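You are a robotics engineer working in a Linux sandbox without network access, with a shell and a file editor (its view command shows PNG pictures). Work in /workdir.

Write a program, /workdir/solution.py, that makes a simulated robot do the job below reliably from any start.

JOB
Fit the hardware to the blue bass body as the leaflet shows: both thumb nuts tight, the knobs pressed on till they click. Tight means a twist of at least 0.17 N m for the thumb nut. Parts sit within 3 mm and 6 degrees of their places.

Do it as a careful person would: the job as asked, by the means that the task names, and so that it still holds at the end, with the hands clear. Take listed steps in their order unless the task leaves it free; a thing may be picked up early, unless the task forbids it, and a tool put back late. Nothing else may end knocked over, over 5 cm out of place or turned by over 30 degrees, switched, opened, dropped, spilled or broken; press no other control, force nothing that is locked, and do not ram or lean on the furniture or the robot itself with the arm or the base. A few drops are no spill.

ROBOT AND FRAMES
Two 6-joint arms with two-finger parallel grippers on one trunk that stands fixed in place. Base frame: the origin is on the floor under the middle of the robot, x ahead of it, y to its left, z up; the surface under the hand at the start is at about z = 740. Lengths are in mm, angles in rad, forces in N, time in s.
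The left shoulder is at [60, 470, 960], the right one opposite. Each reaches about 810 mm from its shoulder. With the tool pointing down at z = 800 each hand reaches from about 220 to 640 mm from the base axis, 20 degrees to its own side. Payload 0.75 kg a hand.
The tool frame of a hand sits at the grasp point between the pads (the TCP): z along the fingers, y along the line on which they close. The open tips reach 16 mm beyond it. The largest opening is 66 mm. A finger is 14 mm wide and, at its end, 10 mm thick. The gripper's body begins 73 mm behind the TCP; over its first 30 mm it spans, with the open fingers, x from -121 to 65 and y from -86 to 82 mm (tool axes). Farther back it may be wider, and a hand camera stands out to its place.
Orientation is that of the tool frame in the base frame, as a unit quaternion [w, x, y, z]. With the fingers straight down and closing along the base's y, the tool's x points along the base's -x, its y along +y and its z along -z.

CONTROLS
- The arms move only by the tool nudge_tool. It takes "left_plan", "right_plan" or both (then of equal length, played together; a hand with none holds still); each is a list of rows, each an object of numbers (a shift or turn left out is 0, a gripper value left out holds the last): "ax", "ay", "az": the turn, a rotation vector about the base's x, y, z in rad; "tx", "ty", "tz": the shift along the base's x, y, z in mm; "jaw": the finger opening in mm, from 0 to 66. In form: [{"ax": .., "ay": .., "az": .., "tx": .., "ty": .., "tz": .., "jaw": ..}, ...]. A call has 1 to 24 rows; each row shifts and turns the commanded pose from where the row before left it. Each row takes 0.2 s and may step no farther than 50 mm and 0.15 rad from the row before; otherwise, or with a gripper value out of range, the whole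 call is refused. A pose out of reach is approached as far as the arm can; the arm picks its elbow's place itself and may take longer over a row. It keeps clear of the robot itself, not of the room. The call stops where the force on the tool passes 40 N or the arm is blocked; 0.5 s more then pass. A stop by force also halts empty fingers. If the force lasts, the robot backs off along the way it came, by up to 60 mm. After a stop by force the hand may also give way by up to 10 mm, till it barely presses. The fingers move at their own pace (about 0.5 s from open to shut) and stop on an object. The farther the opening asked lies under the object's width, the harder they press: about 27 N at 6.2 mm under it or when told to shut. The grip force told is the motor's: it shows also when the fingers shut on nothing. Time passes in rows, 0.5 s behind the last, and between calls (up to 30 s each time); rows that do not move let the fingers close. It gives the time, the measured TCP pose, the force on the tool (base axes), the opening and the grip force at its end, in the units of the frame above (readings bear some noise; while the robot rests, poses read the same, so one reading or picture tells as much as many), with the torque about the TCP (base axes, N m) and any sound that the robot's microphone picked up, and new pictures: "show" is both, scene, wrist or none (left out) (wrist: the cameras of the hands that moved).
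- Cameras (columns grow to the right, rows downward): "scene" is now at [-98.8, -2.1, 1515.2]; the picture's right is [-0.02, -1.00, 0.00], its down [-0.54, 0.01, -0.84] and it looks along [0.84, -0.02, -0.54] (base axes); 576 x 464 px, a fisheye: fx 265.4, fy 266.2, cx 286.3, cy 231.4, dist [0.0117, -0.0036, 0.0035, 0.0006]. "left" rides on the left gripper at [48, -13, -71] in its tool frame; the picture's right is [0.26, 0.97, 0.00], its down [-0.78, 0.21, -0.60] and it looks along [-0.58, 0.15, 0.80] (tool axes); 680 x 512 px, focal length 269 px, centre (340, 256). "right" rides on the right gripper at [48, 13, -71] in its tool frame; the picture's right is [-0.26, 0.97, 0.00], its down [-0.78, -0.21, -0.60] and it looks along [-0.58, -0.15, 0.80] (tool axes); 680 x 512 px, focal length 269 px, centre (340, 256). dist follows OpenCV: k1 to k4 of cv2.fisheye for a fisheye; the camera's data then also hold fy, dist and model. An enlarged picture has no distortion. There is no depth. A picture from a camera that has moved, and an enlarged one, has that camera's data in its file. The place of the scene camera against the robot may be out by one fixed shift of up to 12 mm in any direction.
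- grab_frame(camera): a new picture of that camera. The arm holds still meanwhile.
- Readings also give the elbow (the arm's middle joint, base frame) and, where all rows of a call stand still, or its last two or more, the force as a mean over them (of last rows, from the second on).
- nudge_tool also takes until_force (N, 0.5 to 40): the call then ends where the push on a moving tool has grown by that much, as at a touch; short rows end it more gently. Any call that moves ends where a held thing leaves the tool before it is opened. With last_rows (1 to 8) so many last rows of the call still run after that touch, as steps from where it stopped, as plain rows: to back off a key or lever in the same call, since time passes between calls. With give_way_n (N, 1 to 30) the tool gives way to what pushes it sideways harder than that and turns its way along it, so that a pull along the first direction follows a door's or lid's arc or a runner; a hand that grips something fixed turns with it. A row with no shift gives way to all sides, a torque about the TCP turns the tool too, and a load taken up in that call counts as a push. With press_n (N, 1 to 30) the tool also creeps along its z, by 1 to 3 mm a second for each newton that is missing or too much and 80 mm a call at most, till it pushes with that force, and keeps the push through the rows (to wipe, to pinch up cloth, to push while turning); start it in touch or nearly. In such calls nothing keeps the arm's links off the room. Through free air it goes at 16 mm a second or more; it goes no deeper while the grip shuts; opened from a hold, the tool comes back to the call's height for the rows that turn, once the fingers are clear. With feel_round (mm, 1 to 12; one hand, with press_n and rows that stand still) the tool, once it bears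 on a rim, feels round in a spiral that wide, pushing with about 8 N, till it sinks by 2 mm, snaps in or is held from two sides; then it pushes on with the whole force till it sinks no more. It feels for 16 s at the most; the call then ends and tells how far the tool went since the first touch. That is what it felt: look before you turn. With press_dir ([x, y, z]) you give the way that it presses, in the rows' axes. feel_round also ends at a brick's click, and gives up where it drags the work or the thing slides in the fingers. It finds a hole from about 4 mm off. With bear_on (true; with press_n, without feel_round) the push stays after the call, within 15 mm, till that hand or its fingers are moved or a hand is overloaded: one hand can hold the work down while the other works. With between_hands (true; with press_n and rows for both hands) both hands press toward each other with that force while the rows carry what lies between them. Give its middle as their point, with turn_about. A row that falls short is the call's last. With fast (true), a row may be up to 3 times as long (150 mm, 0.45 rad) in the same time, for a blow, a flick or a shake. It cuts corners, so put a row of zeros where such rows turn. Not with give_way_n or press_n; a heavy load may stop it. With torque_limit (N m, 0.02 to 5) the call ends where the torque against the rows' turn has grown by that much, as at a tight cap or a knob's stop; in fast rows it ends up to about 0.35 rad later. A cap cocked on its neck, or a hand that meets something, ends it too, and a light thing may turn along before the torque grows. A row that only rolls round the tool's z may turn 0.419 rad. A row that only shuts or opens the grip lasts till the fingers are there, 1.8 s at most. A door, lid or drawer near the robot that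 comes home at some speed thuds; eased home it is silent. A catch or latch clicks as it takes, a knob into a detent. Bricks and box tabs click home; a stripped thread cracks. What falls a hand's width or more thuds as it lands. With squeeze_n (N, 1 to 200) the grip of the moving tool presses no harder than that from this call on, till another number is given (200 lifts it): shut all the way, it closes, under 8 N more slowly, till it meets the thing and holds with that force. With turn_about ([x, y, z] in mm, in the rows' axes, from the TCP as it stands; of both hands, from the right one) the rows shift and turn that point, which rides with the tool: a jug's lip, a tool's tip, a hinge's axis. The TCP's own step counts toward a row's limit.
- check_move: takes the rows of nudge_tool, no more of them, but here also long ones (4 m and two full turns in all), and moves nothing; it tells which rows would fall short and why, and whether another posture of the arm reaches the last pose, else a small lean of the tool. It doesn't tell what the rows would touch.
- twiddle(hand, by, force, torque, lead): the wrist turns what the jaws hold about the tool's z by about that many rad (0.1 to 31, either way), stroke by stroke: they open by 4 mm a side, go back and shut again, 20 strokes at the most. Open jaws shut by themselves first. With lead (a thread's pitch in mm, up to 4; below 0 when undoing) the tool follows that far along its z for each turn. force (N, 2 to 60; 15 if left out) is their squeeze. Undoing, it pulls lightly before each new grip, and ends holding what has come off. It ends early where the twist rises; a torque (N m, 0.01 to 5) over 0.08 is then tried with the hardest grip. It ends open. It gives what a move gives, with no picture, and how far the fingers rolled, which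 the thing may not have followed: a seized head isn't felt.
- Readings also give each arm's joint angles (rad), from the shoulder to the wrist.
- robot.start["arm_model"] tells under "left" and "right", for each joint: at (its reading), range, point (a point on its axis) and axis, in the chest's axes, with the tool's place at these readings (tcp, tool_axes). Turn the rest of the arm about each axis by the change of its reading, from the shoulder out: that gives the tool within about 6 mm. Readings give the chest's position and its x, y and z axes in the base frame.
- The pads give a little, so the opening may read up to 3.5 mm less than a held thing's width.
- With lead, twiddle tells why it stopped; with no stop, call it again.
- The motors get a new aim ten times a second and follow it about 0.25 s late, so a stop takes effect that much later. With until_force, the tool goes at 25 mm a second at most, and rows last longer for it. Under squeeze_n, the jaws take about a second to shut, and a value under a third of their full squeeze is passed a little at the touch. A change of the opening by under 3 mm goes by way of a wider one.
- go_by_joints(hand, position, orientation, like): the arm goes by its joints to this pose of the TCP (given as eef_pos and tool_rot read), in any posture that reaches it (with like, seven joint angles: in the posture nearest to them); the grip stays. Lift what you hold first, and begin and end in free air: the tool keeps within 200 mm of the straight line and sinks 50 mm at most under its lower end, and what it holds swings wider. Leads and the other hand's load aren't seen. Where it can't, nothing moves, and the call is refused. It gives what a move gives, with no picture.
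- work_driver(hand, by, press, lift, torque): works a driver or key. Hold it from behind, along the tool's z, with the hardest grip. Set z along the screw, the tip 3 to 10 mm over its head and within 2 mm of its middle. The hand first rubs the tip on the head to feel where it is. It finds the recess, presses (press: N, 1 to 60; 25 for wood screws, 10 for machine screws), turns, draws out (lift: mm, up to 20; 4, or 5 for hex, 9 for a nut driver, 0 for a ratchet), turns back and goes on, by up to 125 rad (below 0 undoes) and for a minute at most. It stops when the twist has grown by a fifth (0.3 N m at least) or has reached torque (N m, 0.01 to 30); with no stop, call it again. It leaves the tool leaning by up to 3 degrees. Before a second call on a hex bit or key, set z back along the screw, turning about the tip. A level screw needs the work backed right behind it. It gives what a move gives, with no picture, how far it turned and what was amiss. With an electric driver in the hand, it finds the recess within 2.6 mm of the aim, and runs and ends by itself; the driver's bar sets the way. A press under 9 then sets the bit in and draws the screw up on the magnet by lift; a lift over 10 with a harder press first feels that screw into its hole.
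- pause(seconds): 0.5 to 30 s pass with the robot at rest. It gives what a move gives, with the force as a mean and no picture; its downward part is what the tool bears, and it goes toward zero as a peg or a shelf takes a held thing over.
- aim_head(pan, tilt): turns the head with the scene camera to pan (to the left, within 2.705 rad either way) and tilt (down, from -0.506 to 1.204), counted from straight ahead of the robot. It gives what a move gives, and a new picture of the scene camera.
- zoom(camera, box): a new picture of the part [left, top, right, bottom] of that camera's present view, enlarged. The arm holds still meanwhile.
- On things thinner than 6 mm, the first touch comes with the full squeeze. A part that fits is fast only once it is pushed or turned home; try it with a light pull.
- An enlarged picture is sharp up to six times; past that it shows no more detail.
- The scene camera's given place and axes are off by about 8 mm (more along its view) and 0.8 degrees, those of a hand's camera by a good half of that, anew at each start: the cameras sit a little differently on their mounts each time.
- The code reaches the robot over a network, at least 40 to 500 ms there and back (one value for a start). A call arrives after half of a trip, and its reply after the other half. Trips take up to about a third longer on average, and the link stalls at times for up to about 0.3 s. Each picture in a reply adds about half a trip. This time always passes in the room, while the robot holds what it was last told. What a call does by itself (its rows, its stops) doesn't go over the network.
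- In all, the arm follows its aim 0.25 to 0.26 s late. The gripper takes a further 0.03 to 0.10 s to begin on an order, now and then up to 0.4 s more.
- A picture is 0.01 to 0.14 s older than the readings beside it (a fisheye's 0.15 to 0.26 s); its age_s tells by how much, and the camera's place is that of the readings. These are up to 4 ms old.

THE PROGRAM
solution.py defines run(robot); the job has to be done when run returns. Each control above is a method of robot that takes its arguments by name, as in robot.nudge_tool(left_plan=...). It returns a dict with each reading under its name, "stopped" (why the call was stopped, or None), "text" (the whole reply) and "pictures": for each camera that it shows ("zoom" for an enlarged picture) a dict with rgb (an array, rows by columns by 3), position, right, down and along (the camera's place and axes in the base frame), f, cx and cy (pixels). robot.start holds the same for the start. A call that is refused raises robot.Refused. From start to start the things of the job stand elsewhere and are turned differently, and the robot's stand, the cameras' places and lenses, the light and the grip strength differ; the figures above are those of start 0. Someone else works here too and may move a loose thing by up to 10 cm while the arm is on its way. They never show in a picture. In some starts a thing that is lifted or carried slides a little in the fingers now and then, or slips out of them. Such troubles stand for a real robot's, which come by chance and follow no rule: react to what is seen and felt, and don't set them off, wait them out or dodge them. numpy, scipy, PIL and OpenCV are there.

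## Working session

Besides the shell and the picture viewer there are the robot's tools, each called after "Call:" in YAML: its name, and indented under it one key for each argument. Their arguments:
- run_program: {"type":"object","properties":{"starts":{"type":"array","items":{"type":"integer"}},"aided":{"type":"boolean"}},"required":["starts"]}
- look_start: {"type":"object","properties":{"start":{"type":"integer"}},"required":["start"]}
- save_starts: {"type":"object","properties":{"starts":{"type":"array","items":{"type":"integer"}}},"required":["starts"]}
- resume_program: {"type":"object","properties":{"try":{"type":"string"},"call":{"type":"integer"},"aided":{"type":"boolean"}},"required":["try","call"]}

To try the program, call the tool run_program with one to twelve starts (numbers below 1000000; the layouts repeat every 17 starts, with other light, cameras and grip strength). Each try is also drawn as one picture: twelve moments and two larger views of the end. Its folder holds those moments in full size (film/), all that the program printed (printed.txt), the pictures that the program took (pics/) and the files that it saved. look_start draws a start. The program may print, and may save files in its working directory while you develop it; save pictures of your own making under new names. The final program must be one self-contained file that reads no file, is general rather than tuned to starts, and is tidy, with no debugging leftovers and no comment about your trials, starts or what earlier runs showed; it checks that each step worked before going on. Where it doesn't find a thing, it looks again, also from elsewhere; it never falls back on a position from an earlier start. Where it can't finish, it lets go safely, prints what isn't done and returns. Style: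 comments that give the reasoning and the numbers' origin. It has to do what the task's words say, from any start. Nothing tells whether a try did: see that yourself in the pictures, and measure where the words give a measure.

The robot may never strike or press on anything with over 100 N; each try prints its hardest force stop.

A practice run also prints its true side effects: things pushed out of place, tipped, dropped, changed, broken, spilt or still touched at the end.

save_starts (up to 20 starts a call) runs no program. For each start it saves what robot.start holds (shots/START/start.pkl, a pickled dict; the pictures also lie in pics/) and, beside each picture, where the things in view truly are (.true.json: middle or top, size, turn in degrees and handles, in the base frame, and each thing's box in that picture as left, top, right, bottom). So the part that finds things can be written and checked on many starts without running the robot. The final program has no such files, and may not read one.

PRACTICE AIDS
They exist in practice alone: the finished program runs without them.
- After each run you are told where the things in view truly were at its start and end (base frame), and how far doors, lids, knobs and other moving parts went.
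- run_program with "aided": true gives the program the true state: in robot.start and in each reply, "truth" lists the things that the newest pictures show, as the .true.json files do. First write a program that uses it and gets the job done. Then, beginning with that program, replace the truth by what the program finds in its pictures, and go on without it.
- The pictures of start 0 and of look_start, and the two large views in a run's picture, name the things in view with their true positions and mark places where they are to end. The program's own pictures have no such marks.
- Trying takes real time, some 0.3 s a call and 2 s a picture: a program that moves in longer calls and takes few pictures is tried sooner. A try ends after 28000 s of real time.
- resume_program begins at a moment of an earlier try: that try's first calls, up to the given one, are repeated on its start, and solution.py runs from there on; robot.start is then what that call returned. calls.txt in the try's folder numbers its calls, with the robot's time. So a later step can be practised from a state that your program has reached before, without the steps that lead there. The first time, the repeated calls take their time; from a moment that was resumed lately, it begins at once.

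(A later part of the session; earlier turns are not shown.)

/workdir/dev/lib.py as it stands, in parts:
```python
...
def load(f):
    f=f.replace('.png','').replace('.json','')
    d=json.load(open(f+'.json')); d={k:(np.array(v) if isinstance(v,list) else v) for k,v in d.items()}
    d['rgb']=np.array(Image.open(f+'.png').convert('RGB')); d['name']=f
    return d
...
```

```bash
cd /workdir && cat src/90_run.py && cat dev/sumup.py && wc -l src/*.py
```

```text
# ---------------------------------------------------------------------------
# The job
# ---------------------------------------------------------------------------

class Job(Fitting):
    ATTEMPTS = 12

    def work(self):
        self.persist("bench", self.prepare)
        note("lacking", [kind.name for kind in self.lacking()]); checkpoint(self, "surveyed")  #dev
        self.assemble()

    def prepare(self):
        self.survey(RANDOM.uniform(-25, 25, 2) * (self.whim > 0))
        self.take_stock()

    def assemble(self):
        for _ in range(len(self.seats) + 6):
            seat = next((seat for seat in self.seats if seat.part is None), None)
            if seat is None:
                return
            self.persist(seat.kind.name, self.complete, seat)
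            checkpoint(self, "done " + seat.kind.name)  #dev
            if seat.kind in (SADDLE, KNOB) and all(other.filled for other in self.seats if other.kind is seat.kind):
                self.persist("body", self.review)

    def persist(self, name, step, *arguments):
        for attempt in range(self.ATTEMPTS):
            self.whim = min(attempt, 3)
            try:
                return step(*arguments)
            except Trouble as trouble:
                print(f"The {name}: {trouble}.")
                note("TROUBLE", name, trouble)  #dev
                self.back_off()
                checkpoint(self, "backed off")  #dev
        raise Trouble(f"gave up on the {name}")

    def complete(self, seat):
        self.update()
        if self.held:
            self.put_away()
        if not self.mapped:
            self.survey()
        self.work_on(seat)

    def work_on(self, seat):
        for _ in range(6):
            if seat.filled:
                return self.verify(seat)
            if self.last_seen or not any(part.kind is seat.kind for part in self.loose):
                self.search(seat.kind)
            for part in self.loose:
                T = inverse(self.body) @ part.T
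                if part.kind is seat.kind and seat.holds(T):
                    self.loose.remove(part)
                    seat.filled = True
                    return self.verify(seat, T)
            self.reference = self.overview()
            self.fetch(seat)
            if self.held:
                self.fit(seat)
        raise Trouble("it doesn't come to lie where the right hand can take it")

    def verify(self, seat, seen=None):
        """Makes sure of a part that lies on its seat, and tightens it if it is a nut. A knob
        that has clicked needs no look, and a tight nut only for its height."""
        T = seat.pose() if seat.kind is KNOB and seat.fast else self.examine(seat, seen)
        note("RESULT", seat.kind.name, None if T is None else tw(inverse(seat.pose()) @ T))  #dev
        if not seat.fast and (T is None or not seat.holds(T)):
            self.vacate(seat, T)
            raise Trouble("it isn't seen in its place")
        if seat.kind is NUT:
            if not seat.fast:
                self.tighten(seat)
            T = self.examine(seat, seat.pose())
            note("RESULT", seat.kind.name, tw(inverse(seat.pose()) @ T))  #dev
            if (T - seat.pose())[2, 3] > 3:
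                seat.fast = False
                raise Trouble("it has stuck above its seat")
        seat.part = T
        self.update()

    def vacate(self, seat, T):
        """The seat's part is loose again: at T in the body's frame, or nobody knows where."""
        if any(other.base is seat and other.filled for other in self.seats):
            raise Trouble("it isn't seen in its place, and other parts sit on it")
        seat.filled = False
        if T is None:
            self.last_seen = [apply(self.body @ seat.pose(), seat.kind.middle)]
        else:
            self.adopt(Part(seat.kind, self.body @ T))
            if seat.kind is SADDLE:
                self.unseat(seat, self.loose[-1])

    def unseat(self, seat, part):
        """Takes a saddle that perches on a rib off again. There is room only for the upright
        grip that set it in, a little higher so that the fingers clear the bridge's wall."""
        arm, goal = self.rig.right, self.body @ raised(seat.pose(), 3)
        self.update(without=part)
        for _, grip in self.planner.fitting_grips(arm, SADDLE, goal)[:1]:
            place = self.planner.placing(arm, SADDLE, grip, goal)[1]
            lean = -np.arcsin((inverse(place) @ part.T)[1, 2])
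            start = inverse(self.body) @ place @ grip.T
            self.travel(arm, raised(self.body @ start, HOVER))
            T = self.sight_body(arm) @ start
            self.descend(arm, T, 15, grip.opening)
            self.grasp(arm, part, grip, T)
            part.T = part.T @ turn_about(SADDLE.middle, (lean, 0, 0))

    def review(self):
        """Looks once more at the parts that merely lie in their seats, since the fingers have
        worked beside them. One that seems out of place counts as still to be done."""
        arm = self.rig.right
        if not self.mapped:
            self.survey()
        for kind in (SADDLE, PICKUP, REST, PLATE):
            seats = [seat for seat in self.fitted() if seat.kind is kind]
            if seats:
                middle = np.mean([apply(self.body @ seat.part, kind.middle) for seat in seats], 0)
                self.travel(arm, self.outlooks(arm, middle, 170, 5)[0])
                body = self.sight_body(arm)
                fits = [self.sight_fitted(arm, body, seat, doubt=(1, 0.5, 1, 1.5)) for seat in seats]
                for seat in [seat for seat, fit in zip(seats, fits) if fit.support < 0.7 or not seat.holds(fit.T)]:
                    T = self.examine(seat)
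                    note("REVIEW", kind.name, None if T is None else tw(inverse(seat.pose()) @ T))  #dev
                    if T is None or not seat.holds(T):
                        seat.part = None

    def back_off(self):
        """Gets the hands clear after a trouble, and notes where a part has been lost."""
        if self.held and not self.gripping():
            self.last_seen.insert(0, apply(self.held.arm.tool(), self.held.middle()))
            self.held = None
        for arm in self.rig.arms:
            with contextlib.suppress(Trouble):
                if arm.width < OPEN - 3 and not (self.held and self.held.arm is arm):
                    self.rig.set_jaw(arm, min(OPEN, arm.width + 8), squeeze_n=FULL)
            with contextlib.suppress(Trouble):
                if self.body is not None and arm.tool()[2, 3] < self.body[2, 3] + 60:
                    self.rig.lift(arm, 35)

    def leave(self):
        """Sets down what is still held and takes the hands away."""
        if self.held:
            with contextlib.suppress(Trouble):
                self.put_away()
        for arm in self.rig.arms:
            with contextlib.suppress(Trouble):
                self.park(arm)


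def run(robot):
    job = Job(robot)
    try:
        job.work()
    except Trouble as trouble:
        print(f"Stopped: {trouble}.")
        job.back_off()
    job.leave()
    undone = [seat.kind.name for seat in job.seats if seat.part is None]
    print("Not fitted: " + ", ".join(undone) + "." if undone else "All parts are fitted.")
import re,glob,sys,numpy as np
for f in sorted(glob.glob('/workdir/runs/%s_*/notes.txt'%sys.argv[1]),key=lambda f:int(re.search(r'start(\d+)',f).group(1))):
    L=[l for l in open(f,errors='ignore') if l.startswith('[')]
    res={}; snug=[]; out=[]
    for i,l in enumerate(L):
        m=re.search(r'RESULT ([a-z ]+) \[(.*)\]',l)
        if m: res.setdefault(m.group(1),[]).append([float(x) for x in m.group(2).split()])
        m=re.search(r'\] snug (.*)',l)
        if m and '] snug' not in L[i+1]: snug.append(re.search(r'tq (\S+)',l).group(1) if 'tq' in l else m.group(1))
    for k in ('saddle','battery','thumb nut'):
        v=np.array(res.get(k,[[9]*6]))
        if k=='thumb nut': v=v[1::2]
        out.append('%s n%d %.1fmm %.1fdeg'%(k[:6],len(v),np.linalg.norm(v[:,:3],axis=1).max(),np.linalg.norm(v[:,3:],axis=1).max()))
    print(f.split('/')[-2],'|'.join(out),'snug',snug,'clicks',sum('snap' in l or 'click' in l for l in L),'reviews',sum('REVIEW' in l for l in L))
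   112 src/10_geometry.py
   315 src/20_edges.py
   190 src/30_things.py
   198 src/40_arm.py
    65 src/50_calibration.py
   232 src/55_bench.py
   146 src/60_rig.py
   262 src/70_plan.py
   277 src/80_job.py
   180 src/82_search.py
   186 src/85_fetch.py
   163 src/87_fit.py
    43 src/88_tighten.py
   164 src/90_run.py
  2533 total
```

```bash
cd /workdir && cat src/60_rig.py && sed -n 1,163p src/87_fit.py
```

```text
# ---------------------------------------------------------------------------
# The robot: moving, gripping and looking
# ---------------------------------------------------------------------------

OPEN = 66.0
FULL = 200  # the value of squeeze_n that lifts the limit


def tolerance(across, upright, tilt, turn):
    """The matrix that scales a pose's error to 1 at these limits (mm and degrees)."""
    return np.diag(1 / np.r_[across, across, upright, np.radians([tilt, tilt, turn])])


class Trouble(Exception):
    """A step went wrong in a way that a new attempt may mend."""


class Blocked(Trouble):
    """The hand has met something."""


class Rig:
    def __init__(self, robot):
        self.robot = robot
        self.lenses = robot.start["pictures"]
        self.arms = [Arm(side, robot.start) for side in ("left", "right")]
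        self.right = self.arms[1]
        self.left = self.arms[0]  #dev
        self.clicks = 0

    def call(self, control, **arguments):
        try:
            reply = getattr(self.robot, control)(**arguments)
        except self.robot.Refused as refusal:
            raise Trouble(f"a call was refused: {refusal}") from refusal
        if "left_eef_pos" in reply:
            for arm in self.arms:
                arm.read(reply)
        self.clicks += any(sound in reply["text"] for sound in ("snap", "click"))
        return reply

    def play(self, arm, rows, **options):
        """Runs rows, 24 at a time. A stop makes the measured pose the commanded one; it means
        a collision or a lost part."""
        for k in range(0, len(rows), 24):
            reply = self.call("nudge_tool", **{arm.side + "_plan": rows[k:k + 24]}, **options)
            if reply["stopped"] or "out of reach" in reply["text"]:
                arm.rebase()
                raise Blocked(reply["stopped"] or "a pose is out of reach")
        return reply

    def follow(self, arm, path, jaw=None, free=True, pace=0.11, heavy=False, **options):
        """Moves through a list of joint angles, `pace` rad a row. Only a move in free air
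        tells the arm's lag."""
        commands, before = [], arm.q
        for q in path:
            count = int(abs(q - before).max() / pace) + 1
            commands += [arm.command_for(before + (q - before) * (k + 1) / count, before, heavy) for k in range(count)]
            last, before = before, q
        rows = arm.rows_to(commands, 3 if options.get("fast") else 1)
        if jaw is not None:
            rows[0]["jaw"] = float(jaw)
        reply = self.play(arm, rows, **options)
        if free:
            arm.learn_lag(last)
        return reply

    def line(self, arm, T, step=8.0, **options):
        """Moves the tool straight to T, `step` mm a row."""
        start, path = arm.tool(), [arm.q]
        change = to_twist(inverse(start) @ T)
        count = int(np.linalg.norm(change[:3]) / step) + 1
        for k in range(count):
            path.append(arm.joints_for(start @ from_twist(change * (k + 1) / count), path[-1], easy=False))
            if path[-1] is None:
                raise Trouble("a straight move is out of reach")
        return self.follow(arm, path[1:], **options)

    def approach(self, arm, T, scale, point=TCP, **options):
        """Moves straight to T, and corrects until a point of the tool, and its turn, lie within
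        the tolerance. At rest a joint sticks harder than in motion, so one that hasn't followed
        is given more. In free air that ends within 2 mm of the goal."""
        self.line(arm, T, **options)
        owed = np.zeros(6)
        for tries in range(12):
            error = arm.error(T, point)
            off = np.linalg.norm(error[:3])
            if abs(scale @ error).max() < 1 or tries > 1 and off > 6 or tries > 7 and off < 3:
                break
            before = arm.q
            step = arm.correction(T, point, scale) - before
            owed *= owed * step > 0
            self.follow(arm, [before + step + owed])
            owed = np.clip(owed + 0.0025 * np.sign(step), -0.008, 0.008) * (abs(arm.q - before) < 0.3 * abs(step))
        error = arm.error(T, point)
        STATS.append((tries, abs(scale @ error).max(), 1 / scale[0, 0]))  #dev
        if np.linalg.norm(error[:3]) > 3 and abs(scale @ error).max() > 1.5:
            note("blocked", deg6(error), arm.lead() * 1000)  #dev
            self.relax(arm)
            raise Blocked("something is in the hand's way")

    def relax(self, arm):
        """Takes the push out of the arm, so that it doesn't spring when the fingers open."""
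        self.follow(arm, [arm.q], free=False)

    def lift(self, arm, height):
        """Raises the hand along its pads, or by the shoulder alone if it can't go that way."""
        closing = arm.tool()[:3, 1]
        top = pose(height * unit((0, 0, 1) - closing[2] * closing)) @ arm.tool()
        try:
            self.line(arm, top, 6)
        except Trouble:
            self.follow(arm, [arm.swung(top[2, 3] - arm.tool()[2, 3])], pace=0.02)

    def set_jaw(self, arm, width, **options):
        return self.play(arm, [{"jaw": float(width)}, {}], **options)

    def look(self, arm, points=None, margin=8, mask=True):
        """A view from the hand's camera, enlarged round the points if there are any."""
        if points is None:
            picture = self.call("grab_frame", camera=arm.side)["pictures"][arm.side]
        else:
            whole = View(self.lenses[arm.side], arm.tool() @ arm.mount)
            pixels, depth = whole.project(points)
            full = np.array(whole.open.shape[::-1], float)
            low, high = np.clip(pixels.min(0), 0, full), np.clip(pixels.max(0), 0, full)
            # At over 5 pixels a mm, knurls and chamfers would spoil the match with the plain shapes.
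            scale = whole.f / depth.mean()
            least = np.clip(scale / 5.2, 1 / 6, 0.95)
            size = full * np.clip(((high - low + 2 * margin * scale) / full).max(), least, 0.95)
            corner = np.clip((low + high - size) / 2, 0, full - size)
            box = [int(v) for v in np.r_[corner, corner + size]]
            picture = self.call("zoom", camera=arm.side, box=box)["pictures"]["zoom"]
        q = arm.joints_at(picture)
        view = View(picture, arm.tool(q) @ arm.mount)
        view.arm, view.q = arm, q
        if mask:
            self.hide_fingers(arm, view)
        return view

    @staticmethod
    def hide_fingers(arm, view):
        for piece in finger_pieces(arm.width):
            view.hide(apply(view.camera @ inverse(arm.mount), piece), 2 + 0.003 * view.f)


# ---------------------------------------------------------------------------
# Fitting the parts
# ---------------------------------------------------------------------------

STROKE = 2.6  # the wrist rolls this far either way (rad); its ends are at 3.05


def next_aim(misses):
    """Where a seat most likely lies, as a shift from where it is seen, after some misses.
    The pictures err by about 0.8 mm, and the seats leave a part about 0.7 mm a side."""
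    aims = corners(np.arange(-3, 3.1, 0.2), np.arange(-3, 3.1, 0.2), [0])
    odds = np.exp(-0.5 * np.sum(aims ** 2, 1) / 0.8 ** 2)
    for miss in misses:
        odds *= 1 - 0.9 * np.exp(-0.5 * np.sum((aims - miss)[:, :2] ** 2, 1) / 0.6 ** 2)
    return aims[odds.argmax()]


class Fitting(Handling):
    def offer(self, seat):
        """Holds the part over its seat, and looks at both from there; gives the part's goal."""
        arm, kind, part = self.rig.right, seat.kind, self.held
        end = self.planner.placing(arm, kind, part.grip, self.body @ seat.release())[1]
        seat.turn = seat.turn @ inverse(self.body @ seat.release()) @ end
        if kind is NUT:
            seat.turn = seat.turn @ flat_pose(yaw=arm.joints_for(end @ part.grip.T)[5] + 2.0)
        self.travel(arm, raised(self.body @ seat.pose() @ inverse(part.T), kind.entry + 32))
        body = self.sight_body(arm)
        if seat.base is not None:
            fit = self.sight_fitted(arm, body, seat.base, doubt=(0.6, 0.3, 0.4, 0.4))
            if self.convincing(fit):
                body = body @ fit.T @ inverse(seat.base.part)
        seen = self.check_hold()
        slip = part.T @ part.grip.T
        note("slip", apply(slip, PAD) - PAD, tw(slip)[3:])  #dev
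        if not seen or abs(apply(slip, PAD) - PAD).max() > 3.5 or tilt_of(slip) > (4 if kind is NUT else 10):
            raise Trouble(f"the {kind.name} has slid in the fingers")
        return body @ seat.pose()

    def height(self, goal):
        return (self.rig.right.tool() @ self.held.T)[2, 3] - goal[2, 3]

    def lower(self, goal, height):
        """Lowers the held part toward this height over its goal; gives the height it gets to."""
        self.rig.line(self.rig.right, raised(goal, height) @ inverse(self.held.T), 2, free=False)
        note("lowered", height, rel(self, goal))  #dev
        return self.height(goal)

    def enter(self, goal):
        """Brings the held part into the mouth of its seat; gives the height it gets to. Every joint
        that moves adds a scatter of its own, so the last bit is done by the shoulder alone, and the
        part is first lined up on the arc that this takes."""
        rig, arm, kind = self.rig, self.rig.right, self.held.kind
        point, mouth = self.held.T[:3, 3], raised(goal, kind.entry)
        arc = arm.leverage(point)[:, 1] / arm.leverage(point)[2, 1]
        T = pose(3.5 * arc[:3]) @ turn_about(mouth[:3, 3], 3.5 * arc[3:]) @ mouth @ inverse(self.held.T)
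        off_arc = np.eye(6) - np.outer(arc - np.eye(6)[2], np.eye(6)[2])
        turn = min(1.2, np.degrees(0.9 / kind.size[0])) if kind.turns else 10
        rig.approach(arm, T, tolerance(0.45, 1.5, 0.9, turn) @ off_arc, point)
        note("lined up", deg6(off_arc @ arm.error(T, point)))  #dev
        for depth in (4, 6.5):  # a sticking shoulder falls short by up to 4 mm; 6.5 mm on a rim press with 10 N
            if self.height(goal) > kind.entry - 1.5:
                self.swing_to(goal, kind.entry - depth)
                note("dipped", rel(self, goal))  #dev
        return self.height(goal)

    def swing_to(self, goal, height):
        arm = self.rig.right
        self.rig.follow(arm, [arm.swung(height - self.height(goal), self.held.T[:3, 3])], free=False, pace=0.004)

    def insert(self, goal):
        """Tells whether the held part goes into its seat, or comes to bear on the rim."""
        kind = self.held.kind
        bottom = kind.entry - kind.depth
        return self.enter(goal) < kind.entry - 1.5 and self.lower(goal, bottom - 2) < bottom + min(3, kind.depth / 2)

    def press_on(self, goal):
        """Pushes a knob down its shaft till it clicks: that takes 7 N, and it gets up to 20. One
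        that has reached the bottom is never drawn up again, as it would take the plate along."""
        clicks = self.rig.clicks
        if self.enter(goal) > KNOB.entry - 1.5:
            return False
        for lead in range(0, 16, 4):
            self.lower(goal, -lead)
            note("knob", Tap.calls[-1][2]["right_ft_force"] if len(Tap.calls) > 1 else 0, self.rig.clicks)  #dev
            if self.rig.clicks > clicks:
                return True
        return self.height(goal) < 2

    def nut_pose(self, goal, hold, roll):
        """Joint angles, with this roll of the wrist, at which the point `hold` of the upright
        tool is at the goal."""
        arm = self.rig.right
        q = np.r_[arm.q[:5], roll]
        for _ in range(2):
            axes = tool_axes(yaw_of(arm.tool(np.r_[q[:5], roll])) + np.pi)
            q = arm.joints_for(pose(goal[:3, 3] - axes @ hold, axes), q, easy=False)
            if q is None:
                raise Trouble("the stud is out of reach")
        return q

    def roll(self, goal, hold, angle, **options):
        arm = self.rig.right
        path = [self.nut_pose(goal, hold, roll) for roll in np.linspace(arm.q[5], angle, 5)[1:]]
        return self.rig.follow(arm, path, free=False, pace=0.29, fast=True, **options)

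    def start_thread(self, goal):
        """Sets a nut on its stud and gives it most of a turn; tells whether it then holds against a pull."""
        self.enter(goal)
        try:
            self.roll(raised(goal, self.height(goal) - 1.5), self.held.T[:3, 3], STROKE, heavy=True)
            before = self.height(goal)
            note("first stroke", rel(self, goal))  #dev
            self.swing_to(goal, before + 5)
            note("pulled", rel(self, goal))  #dev
        except Trouble:
            return True  # it may be on the thread, so it is let go and looked at, not pulled off
        return self.height(goal) < before + 2.5

    def fit(self, seat):
        arm, kind = self.rig.right, seat.kind
        way = {NUT: self.start_thread, KNOB: self.press_on}.get(kind, self.insert)
        misses, clicks = [], self.rig.clicks
        for _ in range(10):
            goal = self.offer(seat)
            checkpoint(self, "offered " + kind.name) if not misses else None  #dev
            aim = next_aim(misses)
            if way(pose(aim) @ goal):
                seat.filled, seat.fast, self.last_seen = True, kind is KNOB and self.rig.clicks > clicks, []
                note("IN", kind.name, len(misses))  #dev
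                return self.let_go()
            # It has met the rim somewhere between the aim and where the push has left it.
            misses.append((aim + (arm.tool() @ self.held.T - goal)[:3, 3]) / 2)
            if self.height(goal) < kind.entry - 2:
                self.lower(goal, kind.entry)
            self.swing_to(goal, kind.entry + 5)
        raise Trouble("it doesn't go into its seat")

    def examine(self, seat, default=None):
        """Looks at a seat from two sides; gives the pose of the part there, if it is made out."""
        arm, kind, views = self.rig.right, seat.kind, []
        poses = self.outlooks(arm, apply(self.body @ seat.pose(), kind.middle), 150, 14 if kind is SADDLE else 7)
        pairs = itertools.product(poses, poses)
        for T in max(pairs, key=lambda pair: np.linalg.norm((pair[0] - pair[1])[:3, :3] @ GAZE)):
            self.travel(arm, T)
            views.append(self.seat_view(arm, self.sight_body(arm), seat))
        guess = self.perch(seat, views) if kind is SADDLE else seat.pose()
        fit = self.likelier(self.fit_seated(views, kind, guess, doubt=(1, 1, 1.5, 1.5)),
                            self.fit_seated(views, kind, guess, doubt=(4, 4, 6, 6)))
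        return fit.T if self.convincing(fit) else default

    @staticmethod
    def perch(seat, views):
        """A saddle may perch on a rib, with a side or an end, and have its top nearly in place
        all the same. Each view is tried on its own for that, as they differ by as much."""
        def support(T):
            return np.mean([Fit([view], SADDLE.shape, T, SADDLE.doubt(T, 1.3, 0.7, 1, 1.5)).support for view in views])

        turns = np.radians([(19, 0, 0), (-19, 0, 0), (0, 11, 0), (0, -11, 0)])
        perched = max((raised(seat.pose(), 2.1) @ turn_about(SADDLE.middle, turn) for turn in turns), key=support)
        note("perch", support(seat.pose()), support(perched), tw(inverse(seat.pose()) @ perched)[3:])  #dev
        return perched if support(perched) > support(seat.pose()) + 0.04 else seat.pose()
```

```bash
cd /workdir && for s in 96 103; do echo == $s; grep -nE "\] (snug|shut|fwd|stop|STATE|st )" runs/030_start$s/notes.txt | tail -50 | cut -c1-170; done
```

```text
== 96
92:[218] fwd [-0.9  1.6 -0.5] q6 2.292 lead [-4. 12.  0. -3.  2. 10.] tq 0.02 F [0.4, 1.9, 9.2] 23.4 21.9 
93:[225] shut [-0.4 -0.2  0. ] q6 -2.611 lead [ 2.  0. -0. -4. -7.  7.] tq 0.07 F [3.2, 3.0, -0.2] 23.2 22.0 
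94:[226] fwd [-1.3  0.9 -0.5] q6 2.297 lead [-3. 11.  1. -2. -4.  5.] tq 0.02 F [-2.4, -0.6, 2.1] 23.2 22.0 
95:[231] shut [-0.6 -0.2 -0.2] q6 -2.602 lead [ 1. 11. -8. -3.  1.  4.] tq -0.08 F [-3.4, -1.3, 0.2] 23.1 22.4 
96:[232] fwd [-1.4  0.9 -1. ] q6 2.292 lead [-4. 11. -0. -1. -0. 10.] tq 0.01 F [3.9, 4.0, 2.6] 22.7 22.0 
97:[239] shut [-1.  -0.5  0.7] q6 -2.611 lead [-1. 18. -2.  3. -4.  1.] tq -0.03 F [2.6, 2.1, 3.4] 23.5 21.8 
99:[240] stop [-2.2 -0.5  0.6] q6 0.305 lead [0. 0. 0. 0. 0. 0.] tq -0.15 F [-2.5, -2.5, 0.1] 22.8 21.8 
100:[241] snug 0.21
101:[242] snug 0.1
102:[243] snug 0.06
103:[249] shut [-0.7 -0.6 -0.6] q6 -2.609 lead [ 0.  1. -1. -3.  4. 11.] tq 0.0 F [-1.3, -0.1, -0.6] 23.5 21.8 
105:[250] stop [-0.4 -0.9 -1.2] q6 -2.201 lead [0. 0. 0. 0. 0. 0.] tq -0.01 F [-1.6, -1.3, 0.7] 23.1 22.3 
106:[251] snug 0.24
142:[321] shut [-0.1  0.2  1.1] q6 -2.608 lead [ -0.  -0.  10.   2. -10.   1.] tq 0.0 F [2.4, 1.4, -0.4] 23.0 22.0 
143:[322] fwd [-1.1  1.7 -0.1] q6 2.292 lead [ -3.  11.   9.  -4. -12.  10.] tq 0.01 F [1.7, 2.1, 3.9] 23.0 21.4 
144:[331] shut [0.6 0.  1.2] q6 -2.606 lead [ 1. -1.  4.  3. -6.  2.] tq 0.04 F [-5.6, -2.4, -0.4] 23.2 21.5 
145:[332] fwd [-1.   2.8 -0. ] q6 2.290 lead [ -5.  10.  10.  -4. -12.  12.] tq 0.04 F [-0.1, 1.9, 0.8] 23.1 22.1 
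146:[341] shut [-0.5 -0.   0.4] q6 -2.609 lead [  1.   1.   0.  -4. -13.   6.] tq 0.05 F [1.1, 1.0, -0.6] 23.2 22.0 
147:[342] fwd [-1.8  0.5 -0.6] q6 2.295 lead [ -0.  11.   6.  -6. -13.   7.] tq -0.04 F [0.9, 0.9, 4.6] 23.3 22.2 
148:[351] shut [-0.4 -0.2  0.9] q6 -2.602 lead [ -1.   1.   0.   4. -10.  -0.] tq 0.0 F [-1.0, -0.3, -0.3] 23.2 22.5 
149:[352] fwd [-1.5  1.3 -0.2] q6 2.295 lead [ -2.   9.  12.  -5. -18.   7.] tq -0.01 F [1.2, 1.4, 2.1] 23.2 21.8 
150:[358] shut [ 0.6 -0.2  1.2] q6 -2.601 lead [-1.  0. 10.  6. -8. -3.] tq 0.03 F [2.5, 0.7, -0.6] 23.0 22.0 
151:[359] fwd [-1.2  2.   0.4] q6 2.293 lead [ -3.  11.  10.  -6. -14.   9.] tq 0.08 F [3.9, 2.3, 4.1] 23.2 22.1 
152:[371] shut [-0.1 -0.2  0.7] q6 -2.599 lead [ 0.  0.  0.  2. -3. -7.] tq -0.05 F [1.6, -0.3, 0.2] 23.4 21.7 
154:[372] stop [-1.2 -0.   0.3] q6 0.438 lead [0. 0. 0. 0. 0. 0.] tq 0.01 F [5.3, 1.7, 0.2] 23.1 22.1 
155:[373] snug 0.21
156:[374] snug 0.09
157:[375] snug 0.19
158:[388] shut [ 0.2 -0.2 -1.6] q6 -2.592 lead [  1.  -0. -20.   2.  23.  -3.] tq 0.02 F [-0.4, 0.0, 0.1] 23.3 22.7 
160:[389] stop [ 1.1 -4.9 -2.1] q6 -1.660 lead [0. 0. 0. 0. 0. 0.] tq -0.08 F [4.1, 1.4, 2.6] 22.7 21.2 
161:[390] snug 0.0
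162:[391] snug 0.15
163:[392] snug -0.03
164:[403] shut [ 0.7 -0.1  0.1] q6 -2.602 lead [-4. -1.  2.  1.  2.  5.] tq 0.03 F [-6.1, -3.1, -0.2] 23.1 22.4 
166:[404] stop [  6.9 -16.7  -2.2] q6 -1.319 lead [0. 0. 0. 0. 0. 0.] tq 0.06 F [1.2, -0.5, -0.5] 0.0 16.6 
167:[405] snug 0.05
168:[406] snug 0.05
169:[407] snug 0.06
170:[416] shut [0.1 0.1 0.4] q6 -2.592 lead [ 0. -0.  1.  4.  4. -2.] tq 0.04 F [3.4, 1.0, 0.9] 23.2 21.7 
172:[417] stop [ 2.3 -3.7 -0.5] q6 -2.079 lead [0. 0. 0. 0. 0. 0.] tq -0.07 F [6.4, 2.8, -0.3] 22.9 22.3 
173:[418] snug 0.06
174:[419] snug 0.03
184:[439] shut [-0.4  0.2  0.3] q6 -2.608 lead [ 0. -0.  1.  0. -7.  5.] tq 0.0 F [-1.3, -0.9, 0.1] 23.4 21.7 
186:[440] stop [-1.4 -0.9 -2. ] q6 -1.098 lead [0. 0. 0. 0. 0. 0.] tq -0.13 F [2.6, 1.1, 1.9] 23.3 22.3 
187:[441] snug 0.13
188:[442] snug 0.04
189:[443] snug 0.16
190:[452] shut [ 0.4  0.1 -0.9] q6 -2.599 lead [  1.  -0. -17.   7.  15.  -1.] tq 0.02 F [-1.1, 0.3, 0.0] 23.1 21.8 
192:[453] stop [-1.2  0.4 -2.4] q6 -1.614 lead [0. 0. 0. 0. 0. 0.] tq -0.04 F [4.3, 1.4, 1.7] 23.0 21.7 
193:[454] snug 0.25
== 103
79:[176] shut [0.1 0.3 0. ] q6 -2.608 lead [ 0. -0.  0. -5.  3.  3.] tq 0.06 F [-0.8, -0.4, -0.7] 23.1 20.9 
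80:[177] fwd [-1.3  2.  -0.9] q6 2.286 lead [-4.  7.  6. -7. -9. 16.] tq 0.05 F [-2.7, 0.5, 1.6] 23.1 21.1 
81:[183] shut [0.3 0.2 0. ] q6 -2.599 lead [ 0.  1. -1. -0.  5.  4.] tq 0.01 F [5.0, 2.8, 0.6] 23.3 21.6 
82:[184] fwd [-1.2  1.5 -1.3] q6 2.299 lead [-3.  6.  6. -4. -8.  3.] tq -0.04 F [-1.6, -0.4, 6.3] 23.2 20.8 
83:[190] shut [-0.8  0.1  0.7] q6 -2.606 lead [-0. -0.  2. -0. -3.  0.] tq 0.02 F [-3.0, -0.8, 0.3] 23.6 20.8 
84:[191] fwd [-1.1  0.6 -1. ] q6 2.292 lead [-1.  7.  5. -4. -9. 10.] tq 0.0 F [-2.9, -2.0, 8.6] 23.6 21.1 
85:[198] shut [-0.2  0.  -0.4] q6 -2.609 lead [ 1. -0.  0. -1.  4.  5.] tq 0.07 F [1.9, 1.0, 0.1] 23.3 21.0 
86:[199] fwd [-1.3  1.5 -1.3] q6 2.297 lead [-4.  7.  5. -2. -8.  5.] tq -0.04 F [-1.4, 0.3, 3.6] 23.3 21.0 
87:[205] shut [0.2 0.2 0.2] q6 -2.606 lead [ -0. -12.   0.   2.   0.   1.] tq -0.02 F [-2.8, -0.7, -1.1] 23.0 21.3 
88:[206] fwd [-1.   1.8 -0.7] q6 2.290 lead [-4.  7.  6. -4. -9. 12.] tq 0.03 F [-4.6, -1.0, 4.9] 23.0 20.8 
89:[212] shut [ 0.4  0.4 -0.6] q6 -2.616 lead [ 2.  0. -0. -2.  5.  5.] tq 0.08 F [-4.1, -1.6, 0.1] 23.2 20.9 
91:[213] stop [ 1.6 -6.6 -2.7] q6 1.614 lead [0. 0. 0. 0. 0. 0.] tq -0.12 F [0.9, 0.1, 2.3] 22.9 21.1 
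92:[214] snug 0.3
128:[270] shut [-0.4  0.1 -0.1] q6 -2.595 lead [-1. -1.  0.  3. -4. -7.] tq 0.02 F [-0.7, 0.2, -0.3] 23.3 20.8 
129:[271] fwd [-1.5  1.6 -1.1] q6 2.290 lead [-3. 11.  4. -4. -7. 12.] tq 0.08 F [-4.2, -1.5, 3.5] 23.2 20.4 
130:[276] shut [0.5 0.3 0.5] q6 -2.601 lead [  1. -13.  -7.  -3.   7.  -1.] tq 0.0 F [8.6, 3.2, 0.3] 23.0 20.6 
131:[277] fwd [-1.2  2.3 -0.5] q6 2.299 lead [-4. 14.  1. -4. -2.  3.] tq 0.0 F [-3.6, -0.4, 4.4] 22.9 21.5 
132:[282] shut [ 0.2  0.1 -0.4] q6 -2.599 lead [ 1. -2. -8. -1.  7. -3.] tq -0.02 F [-1.0, 0.2, 0.2] 23.4 21.0 
133:[283] fwd [-1.1  1.9 -1.4] q6 2.295 lead [-3. 11.  3. -4. -4.  7.] tq 0.03 F [-3.4, -0.6, 5.0] 23.4 20.7 
134:[291] shut [ 0.1  0.2 -0.8] q6 -2.606 lead [ 0. -0.  0.  4.  7. -1.] tq 0.03 F [-1.4, -0.3, 0.2] 23.0 21.3 
135:[292] fwd [-1.2  1.5 -1.9] q6 2.292 lead [-2.  8.  6. -5. -8. 10.] tq 0.01 F [-1.3, -0.1, 8.5] 23.0 21.1 
136:[298] shut [ 0.8  0.  -0.7] q6 -2.602 lead [ 0. -0. -8.  4.  9. -0.] tq 0.01 F [1.5, 0.3, 0.1] 23.1 21.1 
137:[299] fwd [-0.9  3.2 -2.1] q6 2.293 lead [-4.  7.  7. -6. -4.  9.] tq 0.04 F [-2.5, 0.3, 6.8] 22.9 20.7 
138:[312] shut [ 1.   0.1 -0.5] q6 -2.602 lead [ 0. -0.  0.  3.  9. -0.] tq 0.03 F [1.2, 0.6, 0.3] 23.6 21.2 
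139:[313] fwd [-1.   2.1 -2.9] q6 2.281 lead [-3.  6.  6. -4. -4. 21.] tq 0.13 F [-6.3, -2.8, 6.5] 23.2 21.6 
140:[324] shut [-0.3  0.1 -0.2] q6 -2.599 lead [-1. -1.  2. -2. -6. -4.] tq -0.09 F [-5.8, -2.1, 2.5] 23.2 20.7 
142:[325] stop [ 1.4 -1.7 -1.3] q6 -2.190 lead [0. 0. 0. 0. 0. 0.] tq -0.05 F [3.8, 2.0, -0.2] 23.2 20.9 
143:[326] snug 0.2
144:[327] snug 0.1
145:[328] snug 0.14
146:[336] shut [-0.4  0.2 -0.3] q6 -2.597 lead [-1. -0.  5.  2. -3.  4.] tq 0.04 F [7.8, 2.4, 2.8] 23.4 21.1 
148:[337] stop [-0.3 -0.7 -1.1] q6 -2.204 lead [0. 0. 0. 0. 0. 0.] tq -0.02 F [-5.0, -1.2, 0.3] 23.3 20.3 
149:[338] snug 0.13
150:[339] snug 0.0
151:[340] snug 0.23
152:[346] shut [-0.3 -0.1  0.6] q6 -2.602 lead [-1.  1. -1.  2.  0.  3.] tq 0.1 F [-0.7, -0.1, 0.7] 23.5 21.6 
154:[347] stop [-1.9 -2.4 -2.8] q6 -1.196 lead [0. 0. 0. 0. 0. 0.] tq -0.09 F [-4.1, -1.7, -0.2] 23.4 20.9 
155:[348] snug 0.21
156:[349] snug 0.15
157:[350] snug 0.11
158:[363] shut [ 0.1 -0.   0.2] q6 -2.597 lead [-0.  0.  2. -2. -5. -1.] tq -0.02 F [2.3, 2.4, -0.3] 23.6 21.0 
160:[364] stop [-0.2 -0.7 -0.2] q6 -2.154 lead [0. 0. 0. 0. 0. 0.] tq -0.1 F [-4.4, -1.8, -0.6] 23.3 21.4 
161:[365] snug 0.11
162:[366] snug 0.05
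163:[367] snug 0.24
```

```bash
cd /workdir && grep -l twiddle -r dev src runs/*/calls.txt 2>/dev/null | head; ls runs/030_start96 | head -20; tail -30 runs/030_start96/printed.txt | cut -c1-220; grep -n "NUT" src/30_things.py
```

```text
dev/x3.py
dev/t20.py
dev/t49.py
dev/t23.py
dev/t24.py
runs/010_start2/calls.txt
runs/010_start3/calls.txt
runs/011_start20/calls.txt
runs/011_start37/calls.txt
calls.txt
ckpt
film
film.png
fits
log.pkl
notes.txt
pics
printed.txt
solution.py
The thumb nut: stopped in row 1 (right hand): the held thing left the tool; the commanded pose is now the measured one.
The knob: the knob has slid in the fingers.
All parts are fitted.
123:NUT = Kind("thumb nut", Shape(
179:        shift[2] -= np.clip(shift[2], -2.5, NUT.entry if self.kind is NUT else 1)
187:    return [bridge, Seat(NUT, -55, -76, 4.5), Seat(NUT, 55, -76, 4.5),
```

```bash
cd /workdir && sed -n 118,132p src/30_things.py; cat dev/x3.py | head -70; grep -n twiddle runs/010_start2/calls.txt runs/010_start3/calls.txt runs/011_start20/calls.txt | cut -c1-250 | head -20
```

```text
    + [segment((-38, y, 8.7), (38, y, 8.7), (0, 1, 0), step=3) for y in (-15.15, -12.85, 11.15, 13.45)]
    + [segment((x + side, -11, 8.7), (x + side, 9, 8.7), (1, 0, 0), step=3)
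       for x in range(-38, 39, 19) for side in (-1.25, 1.25)]),
    box=(-68.25, 68.25, -32.1, 23.9, 14.6), turns=1, colour="light",
    across=1, hold=(0, -4.1, 1.4), entry=10.7, depth=10.7)
NUT = Kind("thumb nut", Shape(
    [turned([(12, 4.4), (12, 14), (11.1, 15)]), turned([(8.4, 0), (8.4, 4.4)])],
    [circle(0, 0, 15, 3.3, DARKER, 20), circle(0, 0, 15, 11.1, count=48)], step=1.8),
    box=(-12, 12, -12, 12, 15), turns=0, colour="brass", across=1, hold=(0, 0, 7.0), entry=6.2, depth=1.5)
SADDLE = Kind("saddle", Shape(  # its marks are the sides of the string's groove
    [block((-11, 11), (-7.5, 7.5), (0, 15), 1)],
    [segment((-9, y, 15), (9, y, 15), (0, -y, 0), DARKER, 1) for y in (-1, 1)], step=1.0),
    box=(-11, 11, -7.5, 7.5, 15), turns=2, colour="brass", across=0, hold=(0, 0, 6.8), entry=4.5, depth=4.5)
PICKUP = Kind("pickup", Shape(  # its marks are the eight poles
    [block((-44.5, 44.5), (-19, 19), (0, 25), 3)],
def main(robot):
    rig=Rig(robot); R=rig.right; k,L=truth(robot)
    C=Calibration(rig.arms,flat_pose(438,-210,782)); calib(rig,C,R,VIEWS)
    if 0: grips=[grip_pose(0,-29.6,7.5,y) for y in(0,180)]; jaw=16
    else: grips=[grip_pose(0,-3.6,1.2,y) for y in(0,180)]; jaw=66
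    H=pick(rig,R,BRIDGE,guess(C,L,'bridge'),grips,jaw,'bridge')
    T,H=offer(rig,R,C,BRIDGE,H,flat_pose(0,-76,0),10.7,'bridge')
    rig.play(R,[{}]*3,press_n=5,feel_round=3); note('felt',rel(R,T,H)); rebase(R)
    see(rig,R,BRIDGE,R.tool()@H,spread(1.5,3),'bridge_in')
    rig.set_jaw(R,jaw); go(rig,R,raised(T,30)); go(rig,R,raised(T,70),66)
    see(rig,R,BRIDGE,C.body@flat_pose(0,-76,0),spread(2,3),'bridge_done')
    for n,x in enumerate((-55,55)):
        P=guess(C,L,'thumb nut',n); P=pose(P[:3,3])
        go(rig,R,raised(R.tool(),50))
        H=pick(rig,R,NUT,P,[grip_pose(0,0,5.5,0,0)],38,'nut')
        H=pose(H[:3,3],H[:3,:3]@rotation((0,0,-yaw_of(pose(axes=tool_axes(0))@H))))
        T,H=offer(rig,R,C,NUT,H,flat_pose(x,-76,4),6.7,'nut')
        if n==0:
            for z in (7,5,3,1):
                rig.follow(R,[R.joints_for(raised(T,z),R.q)],learn=False); note(z,rel(R,T,H))
        else:
            rig.play(R,[{}]*3,press_n=5,feel_round=3); note('felt',rel(R,T,H))
        see(rig,R,NUT,R.tool()@H,spread(1.5,3),'nut_in')
        for _ in range(4):
            r=rig.call('twiddle',hand='right',by=8,force=15,torque=.25,lead=1); note('twiddled',rel(R,T,H),R.width,R.q,r['right_ft_force'],r['right_wrist_torque'])
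            rig.look(R)
            rebase(R); go(rig,R,raised(R.tool(),30),40); go(rig,R,raised(T,50),66)
            P=see(rig,R,NUT,C.body@flat_pose(x,-76,8),spread((.6,.6,4),.5),'nut_done')[0].T
            if r['stopped']: break
            G=pose(P[:3,3])@grip_pose(0,0,6.5,0,0); down(rig,R,raised(G,15),jaw=38); down(rig,R,G,tolerance(.7,1,1))
    go(rig,R,raised(T,150))
run=guarded(main)
runs/010_start2/calls.txt:116:116 184.8 s twiddle
runs/010_start2/calls.txt:218:218 332.2 s twiddle
runs/010_start3/calls.txt:95:95 126.6 s twiddle
runs/010_start3/calls.txt:138:138 243.4 s twiddle
runs/010_start3/calls.txt:139:139 310.2 s twiddle
runs/010_start3/calls.txt:140:140 384.7 s twiddle
runs/011_start20/calls.txt:84:84 163.9 s twiddle
runs/011_start20/calls.txt:108:108 264.3 s twiddle
runs/011_start20/calls.txt:115:115 334.0 s twiddle
runs/011_start20/calls.txt:122:122 403.5 s twiddle
runs/011_start20/calls.txt:133:133 475.1 s twiddle
```

```bash
cd /workdir && python3 - <<'E'
import pickle,glob
for r in ('010_start2','011_start20'):
    try:
        L=pickle.load(open(f'runs/{r}/log.pkl','rb'))
    except Exception as e:
        print(r,e); continue
    for i,c in enumerate(L):
        if 'twiddle' in str(c[0]):
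            t=c[2]['text'] if isinstance(c[2],dict) else str(c[2])
            print(r,i,c[1],t[:420].replace('\n',' | '))
E
```

```text
010_start2 116 {'hand': 'right', 'by': 12, 'force': 15, 'torque': 0.25, 'lead': 1} time: 184.8 | left_eef_pos: [314.4, 161.5, 1082.4] | left_tool_rot: [-0.005, 0.001, 1.0, 0.006] | left_ft_force: [-0.1, 0.6, 0.5] | left_mean force: [0.13, 0.14, -0.09] | left_wrist_torque: [0.0, -0.01, 0.01] | left_gripper_width: 66.1 | left_grasp_force: 0.1 | left_joint angles: [0.881, 0.155, 0.0, 1.299, 0.002, 1.703, 0.878] | left_elbow: [128.4, 387.7, 1244.6] | right_eef_pos: [370.7, -408.7, 1201.9] | right_tool_rot: [-0.111, -0.025, 
010_start2 218 {'hand': 'right', 'by': 12, 'force': 15, 'torque': 0.25, 'lead': 1} time: 332.2 | left_eef_pos: [314.4, 161.4, 1082.4] | left_tool_rot: [-0.005, 0.001, 1.0, 0.006] | left_ft_force: [0.6, 0.8, -0.4] | left_mean force: [-0.19, 0.03, 0.09] | left_wrist_torque: [-0.02, 0.04, -0.02] | left_gripper_width: 66.1 | left_grasp_force: 0.1 | left_joint angles: [0.881, 0.155, 0.0, 1.299, 0.002, 1.703, 0.878] | left_elbow: [128.4, 387.7, 1244.6] | right_eef_pos: [570.4, -356.3, 933.5] | right_tool_rot: [-0.177, 0.957, 
011_start20 84 {'hand': 'right', 'by': 8, 'force': 15, 'torque': 0.25, 'lead': 1} time: 163.9 | left_eef_pos: [269.7, 104.2, 1073.7] | left_tool_rot: [-0.003, 0.002, 1.0, 0.007] | left_ft_force: [0.8, 0.1, 0.0] | left_mean force: [0.12, 0.02, 0.04] | left_wrist_torque: [-0.03, 0.02, -0.01] | left_gripper_width: 66.2 | left_grasp_force: 0.0 | left_joint angles: [1.051, 0.232, 0.0, 1.222, 0.0, 1.703, 1.047] | left_elbow: [123.4, 360.7, 1237.1] | right_eef_pos: [384.8, -290.4, 799.8] | right_tool_rot: [-0.005, 0.385, 0.92
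011_start20 108 {'hand': 'right', 'by': 8, 'force': 15, 'torque': 0.25, 'lead': 1} time: 264.3 | left_eef_pos: [269.8, 104.2, 1073.7] | left_tool_rot: [-0.003, 0.002, 1.0, 0.007] | left_ft_force: [0.9, -0.3, -0.3] | left_mean force: [0.02, -0.06, -0.06] | left_wrist_torque: [-0.01, 0.01, -0.02] | left_gripper_width: 66.2 | left_grasp_force: 0.0 | left_joint angles: [1.051, 0.232, 0.0, 1.222, 0.0, 1.703, 1.047] | left_elbow: [123.4, 360.7, 1237.1] | right_eef_pos: [491.3, -287.2, 799.4] | right_tool_rot: [-0.008, 0.802, 
011_start20 115 {'hand': 'right', 'by': 8, 'force': 15, 'torque': 0.25, 'lead': 1} time: 334.0 | left_eef_pos: [269.7, 104.2, 1073.7] | left_tool_rot: [-0.003, 0.002, 1.0, 0.007] | left_ft_force: [-0.5, 0.0, -0.1] | left_mean force: [0.01, 0.14, 0.1] | left_wrist_torque: [0.0, 0.0, -0.02] | left_gripper_width: 66.2 | left_grasp_force: 0.0 | left_joint angles: [1.051, 0.232, 0.0, 1.222, 0.0, 1.703, 1.047] | left_elbow: [123.4, 360.7, 1237.1] | right_eef_pos: [497.4, -287.7, 801.4] | right_tool_rot: [-0.009, 0.89, 0.456, 
011_start20 122 {'hand': 'right', 'by': 8, 'force': 15, 'torque': 0.25, 'lead': 1} time: 403.5 | left_eef_pos: [269.7, 104.2, 1073.7] | left_tool_rot: [-0.003, 0.001, 1.0, 0.007] | left_ft_force: [0.1, -0.7, -0.4] | left_mean force: [0.02, 0.0, 0.09] | left_wrist_torque: [-0.02, 0.0, -0.04] | left_gripper_width: 66.2 | left_grasp_force: 0.0 | left_joint angles: [1.051, 0.232, 0.0, 1.222, 0.0, 1.703, 1.047] | left_elbow: [123.4, 360.7, 1237.1] | right_eef_pos: [489.5, -277.3, 799.8] | right_tool_rot: [-0.022, 0.975, 0.22
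011_start20 133 {'hand': 'right', 'by': 8, 'force': 15, 'torque': 0.25, 'lead': 1} time: 475.1 | left_eef_pos: [269.7, 104.2, 1073.7] | left_tool_rot: [-0.003, 0.001, 1.0, 0.007] | left_ft_force: [-0.8, -1.3, 0.1] | left_mean force: [-0.16, -0.02, -0.06] | left_wrist_torque: [-0.01, 0.01, 0.0] | left_gripper_width: 66.2 | left_grasp_force: 0.0 | left_joint angles: [1.051, 0.232, 0.0, 1.222, 0.0, 1.703, 1.047] | left_elbow: [123.4, 360.7, 1237.1] | right_eef_pos: [495.5, -284.0, 799.7] | right_tool_rot: [-0.019, 0.975, 0
```

```bash
cd /workdir && python3 - <<'E'
import pickle,glob
for r in ('010_start2','011_start20','011_start37'):
    try:
        L=pickle.load(open(f'runs/{r}/log.pkl','rb'))
    except Exception as e:
        print(r,e); continue
    for i,c in enumerate(L):
        if 'twiddle' in str(c[0]):
            t=c[2]['text'].split('\n')
            print(r,i,c[2]['stopped'],[x[:230] for x in t if not x.startswith(('left_','right_','time','chest','head'))])
E
grep -n "def st(" -A8 dev/lib.py; grep -n "def command_for" -A22 src/40_arm.py
```

```text
010_start2 116 the jaws are shut, and hold nothing ['stops so far: 14, the hardest at 73 N', 'fingers rolled: 0.0', 'strokes: 0', 'stopped: the jaws are shut, and hold nothing']
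010_start2 218 the jaws are shut, and hold nothing ['stops so far: 14, the hardest at 73 N', 'fingers rolled: 0.0', 'strokes: 0', 'stopped: the jaws are shut, and hold nothing']
011_start20 84 the grip shut on nothing ['fingers rolled: 2.269', 'strokes: 2', 'stopped: the grip shut on nothing']
011_start20 108 None ['fingers rolled: 3.613', 'strokes: 4']
011_start20 115 None ['fingers rolled: 3.299', 'strokes: 4']
011_start20 122 None ['fingers rolled: 2.304', 'strokes: 4']
011_start20 133 None ['fingers rolled: 2.304', 'strokes: 4']
011_start37 78 None ['fingers rolled: 6.301', 'strokes: 9']
011_start37 92 the arm has no room for the strokes ['fingers rolled: 2.147', 'strokes: 5', 'stopped: the arm has no room for the strokes']
011_start37 120 the arm has no room for the strokes ['fingers rolled: 2.321', 'strokes: 5', 'stopped: the arm has no room for the strokes']
155:    def command_for(self, q, before, heavy):
156-        """The commanded pose that makes the joints go from `before` to q. A heavy hand has its
157-        shoulder on the point of giving way, so it follows whatever sinks under it."""
158-        way = np.clip((q - before) / 0.001, -1, 1)
159-        way[1] = 1 if heavy else way[1]
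160-        return self.chain(q + self.lag(q) + way * self.friction(q))[0]
161-
162-    def leverage(self, point):
163-        """How a point of the tool shifts, and the tool turns, with each joint."""
164-        now, axes, pivots = self.chain(self.q + self.offsets)
165-        return np.vstack([np.cross(axes, apply(now, point) - pivots).T, axes.T])
166-
167-    def swung(self, rise, point=TCP):
168-        """Joint angles at which the shoulder alone has raised a point of the tool by so much."""
169-        return self.q + np.eye(6)[1] * rise / self.leverage(point)[2, 1]
170-
171-    def correction(self, T, point, scale):
172-        """Joint angles that bring a point of the tool nearer to where it is at T. A joint
173-        that is set going stops a little at random, so only those are used that gain more
174-        than they scatter: for the last fraction of a millimetre, those of the wrist."""
175-        J, error = scale @ self.leverage(point), scale @ self.error(T, point)
176-        best = (np.inf, None)
177-        for choice in range(64):
```

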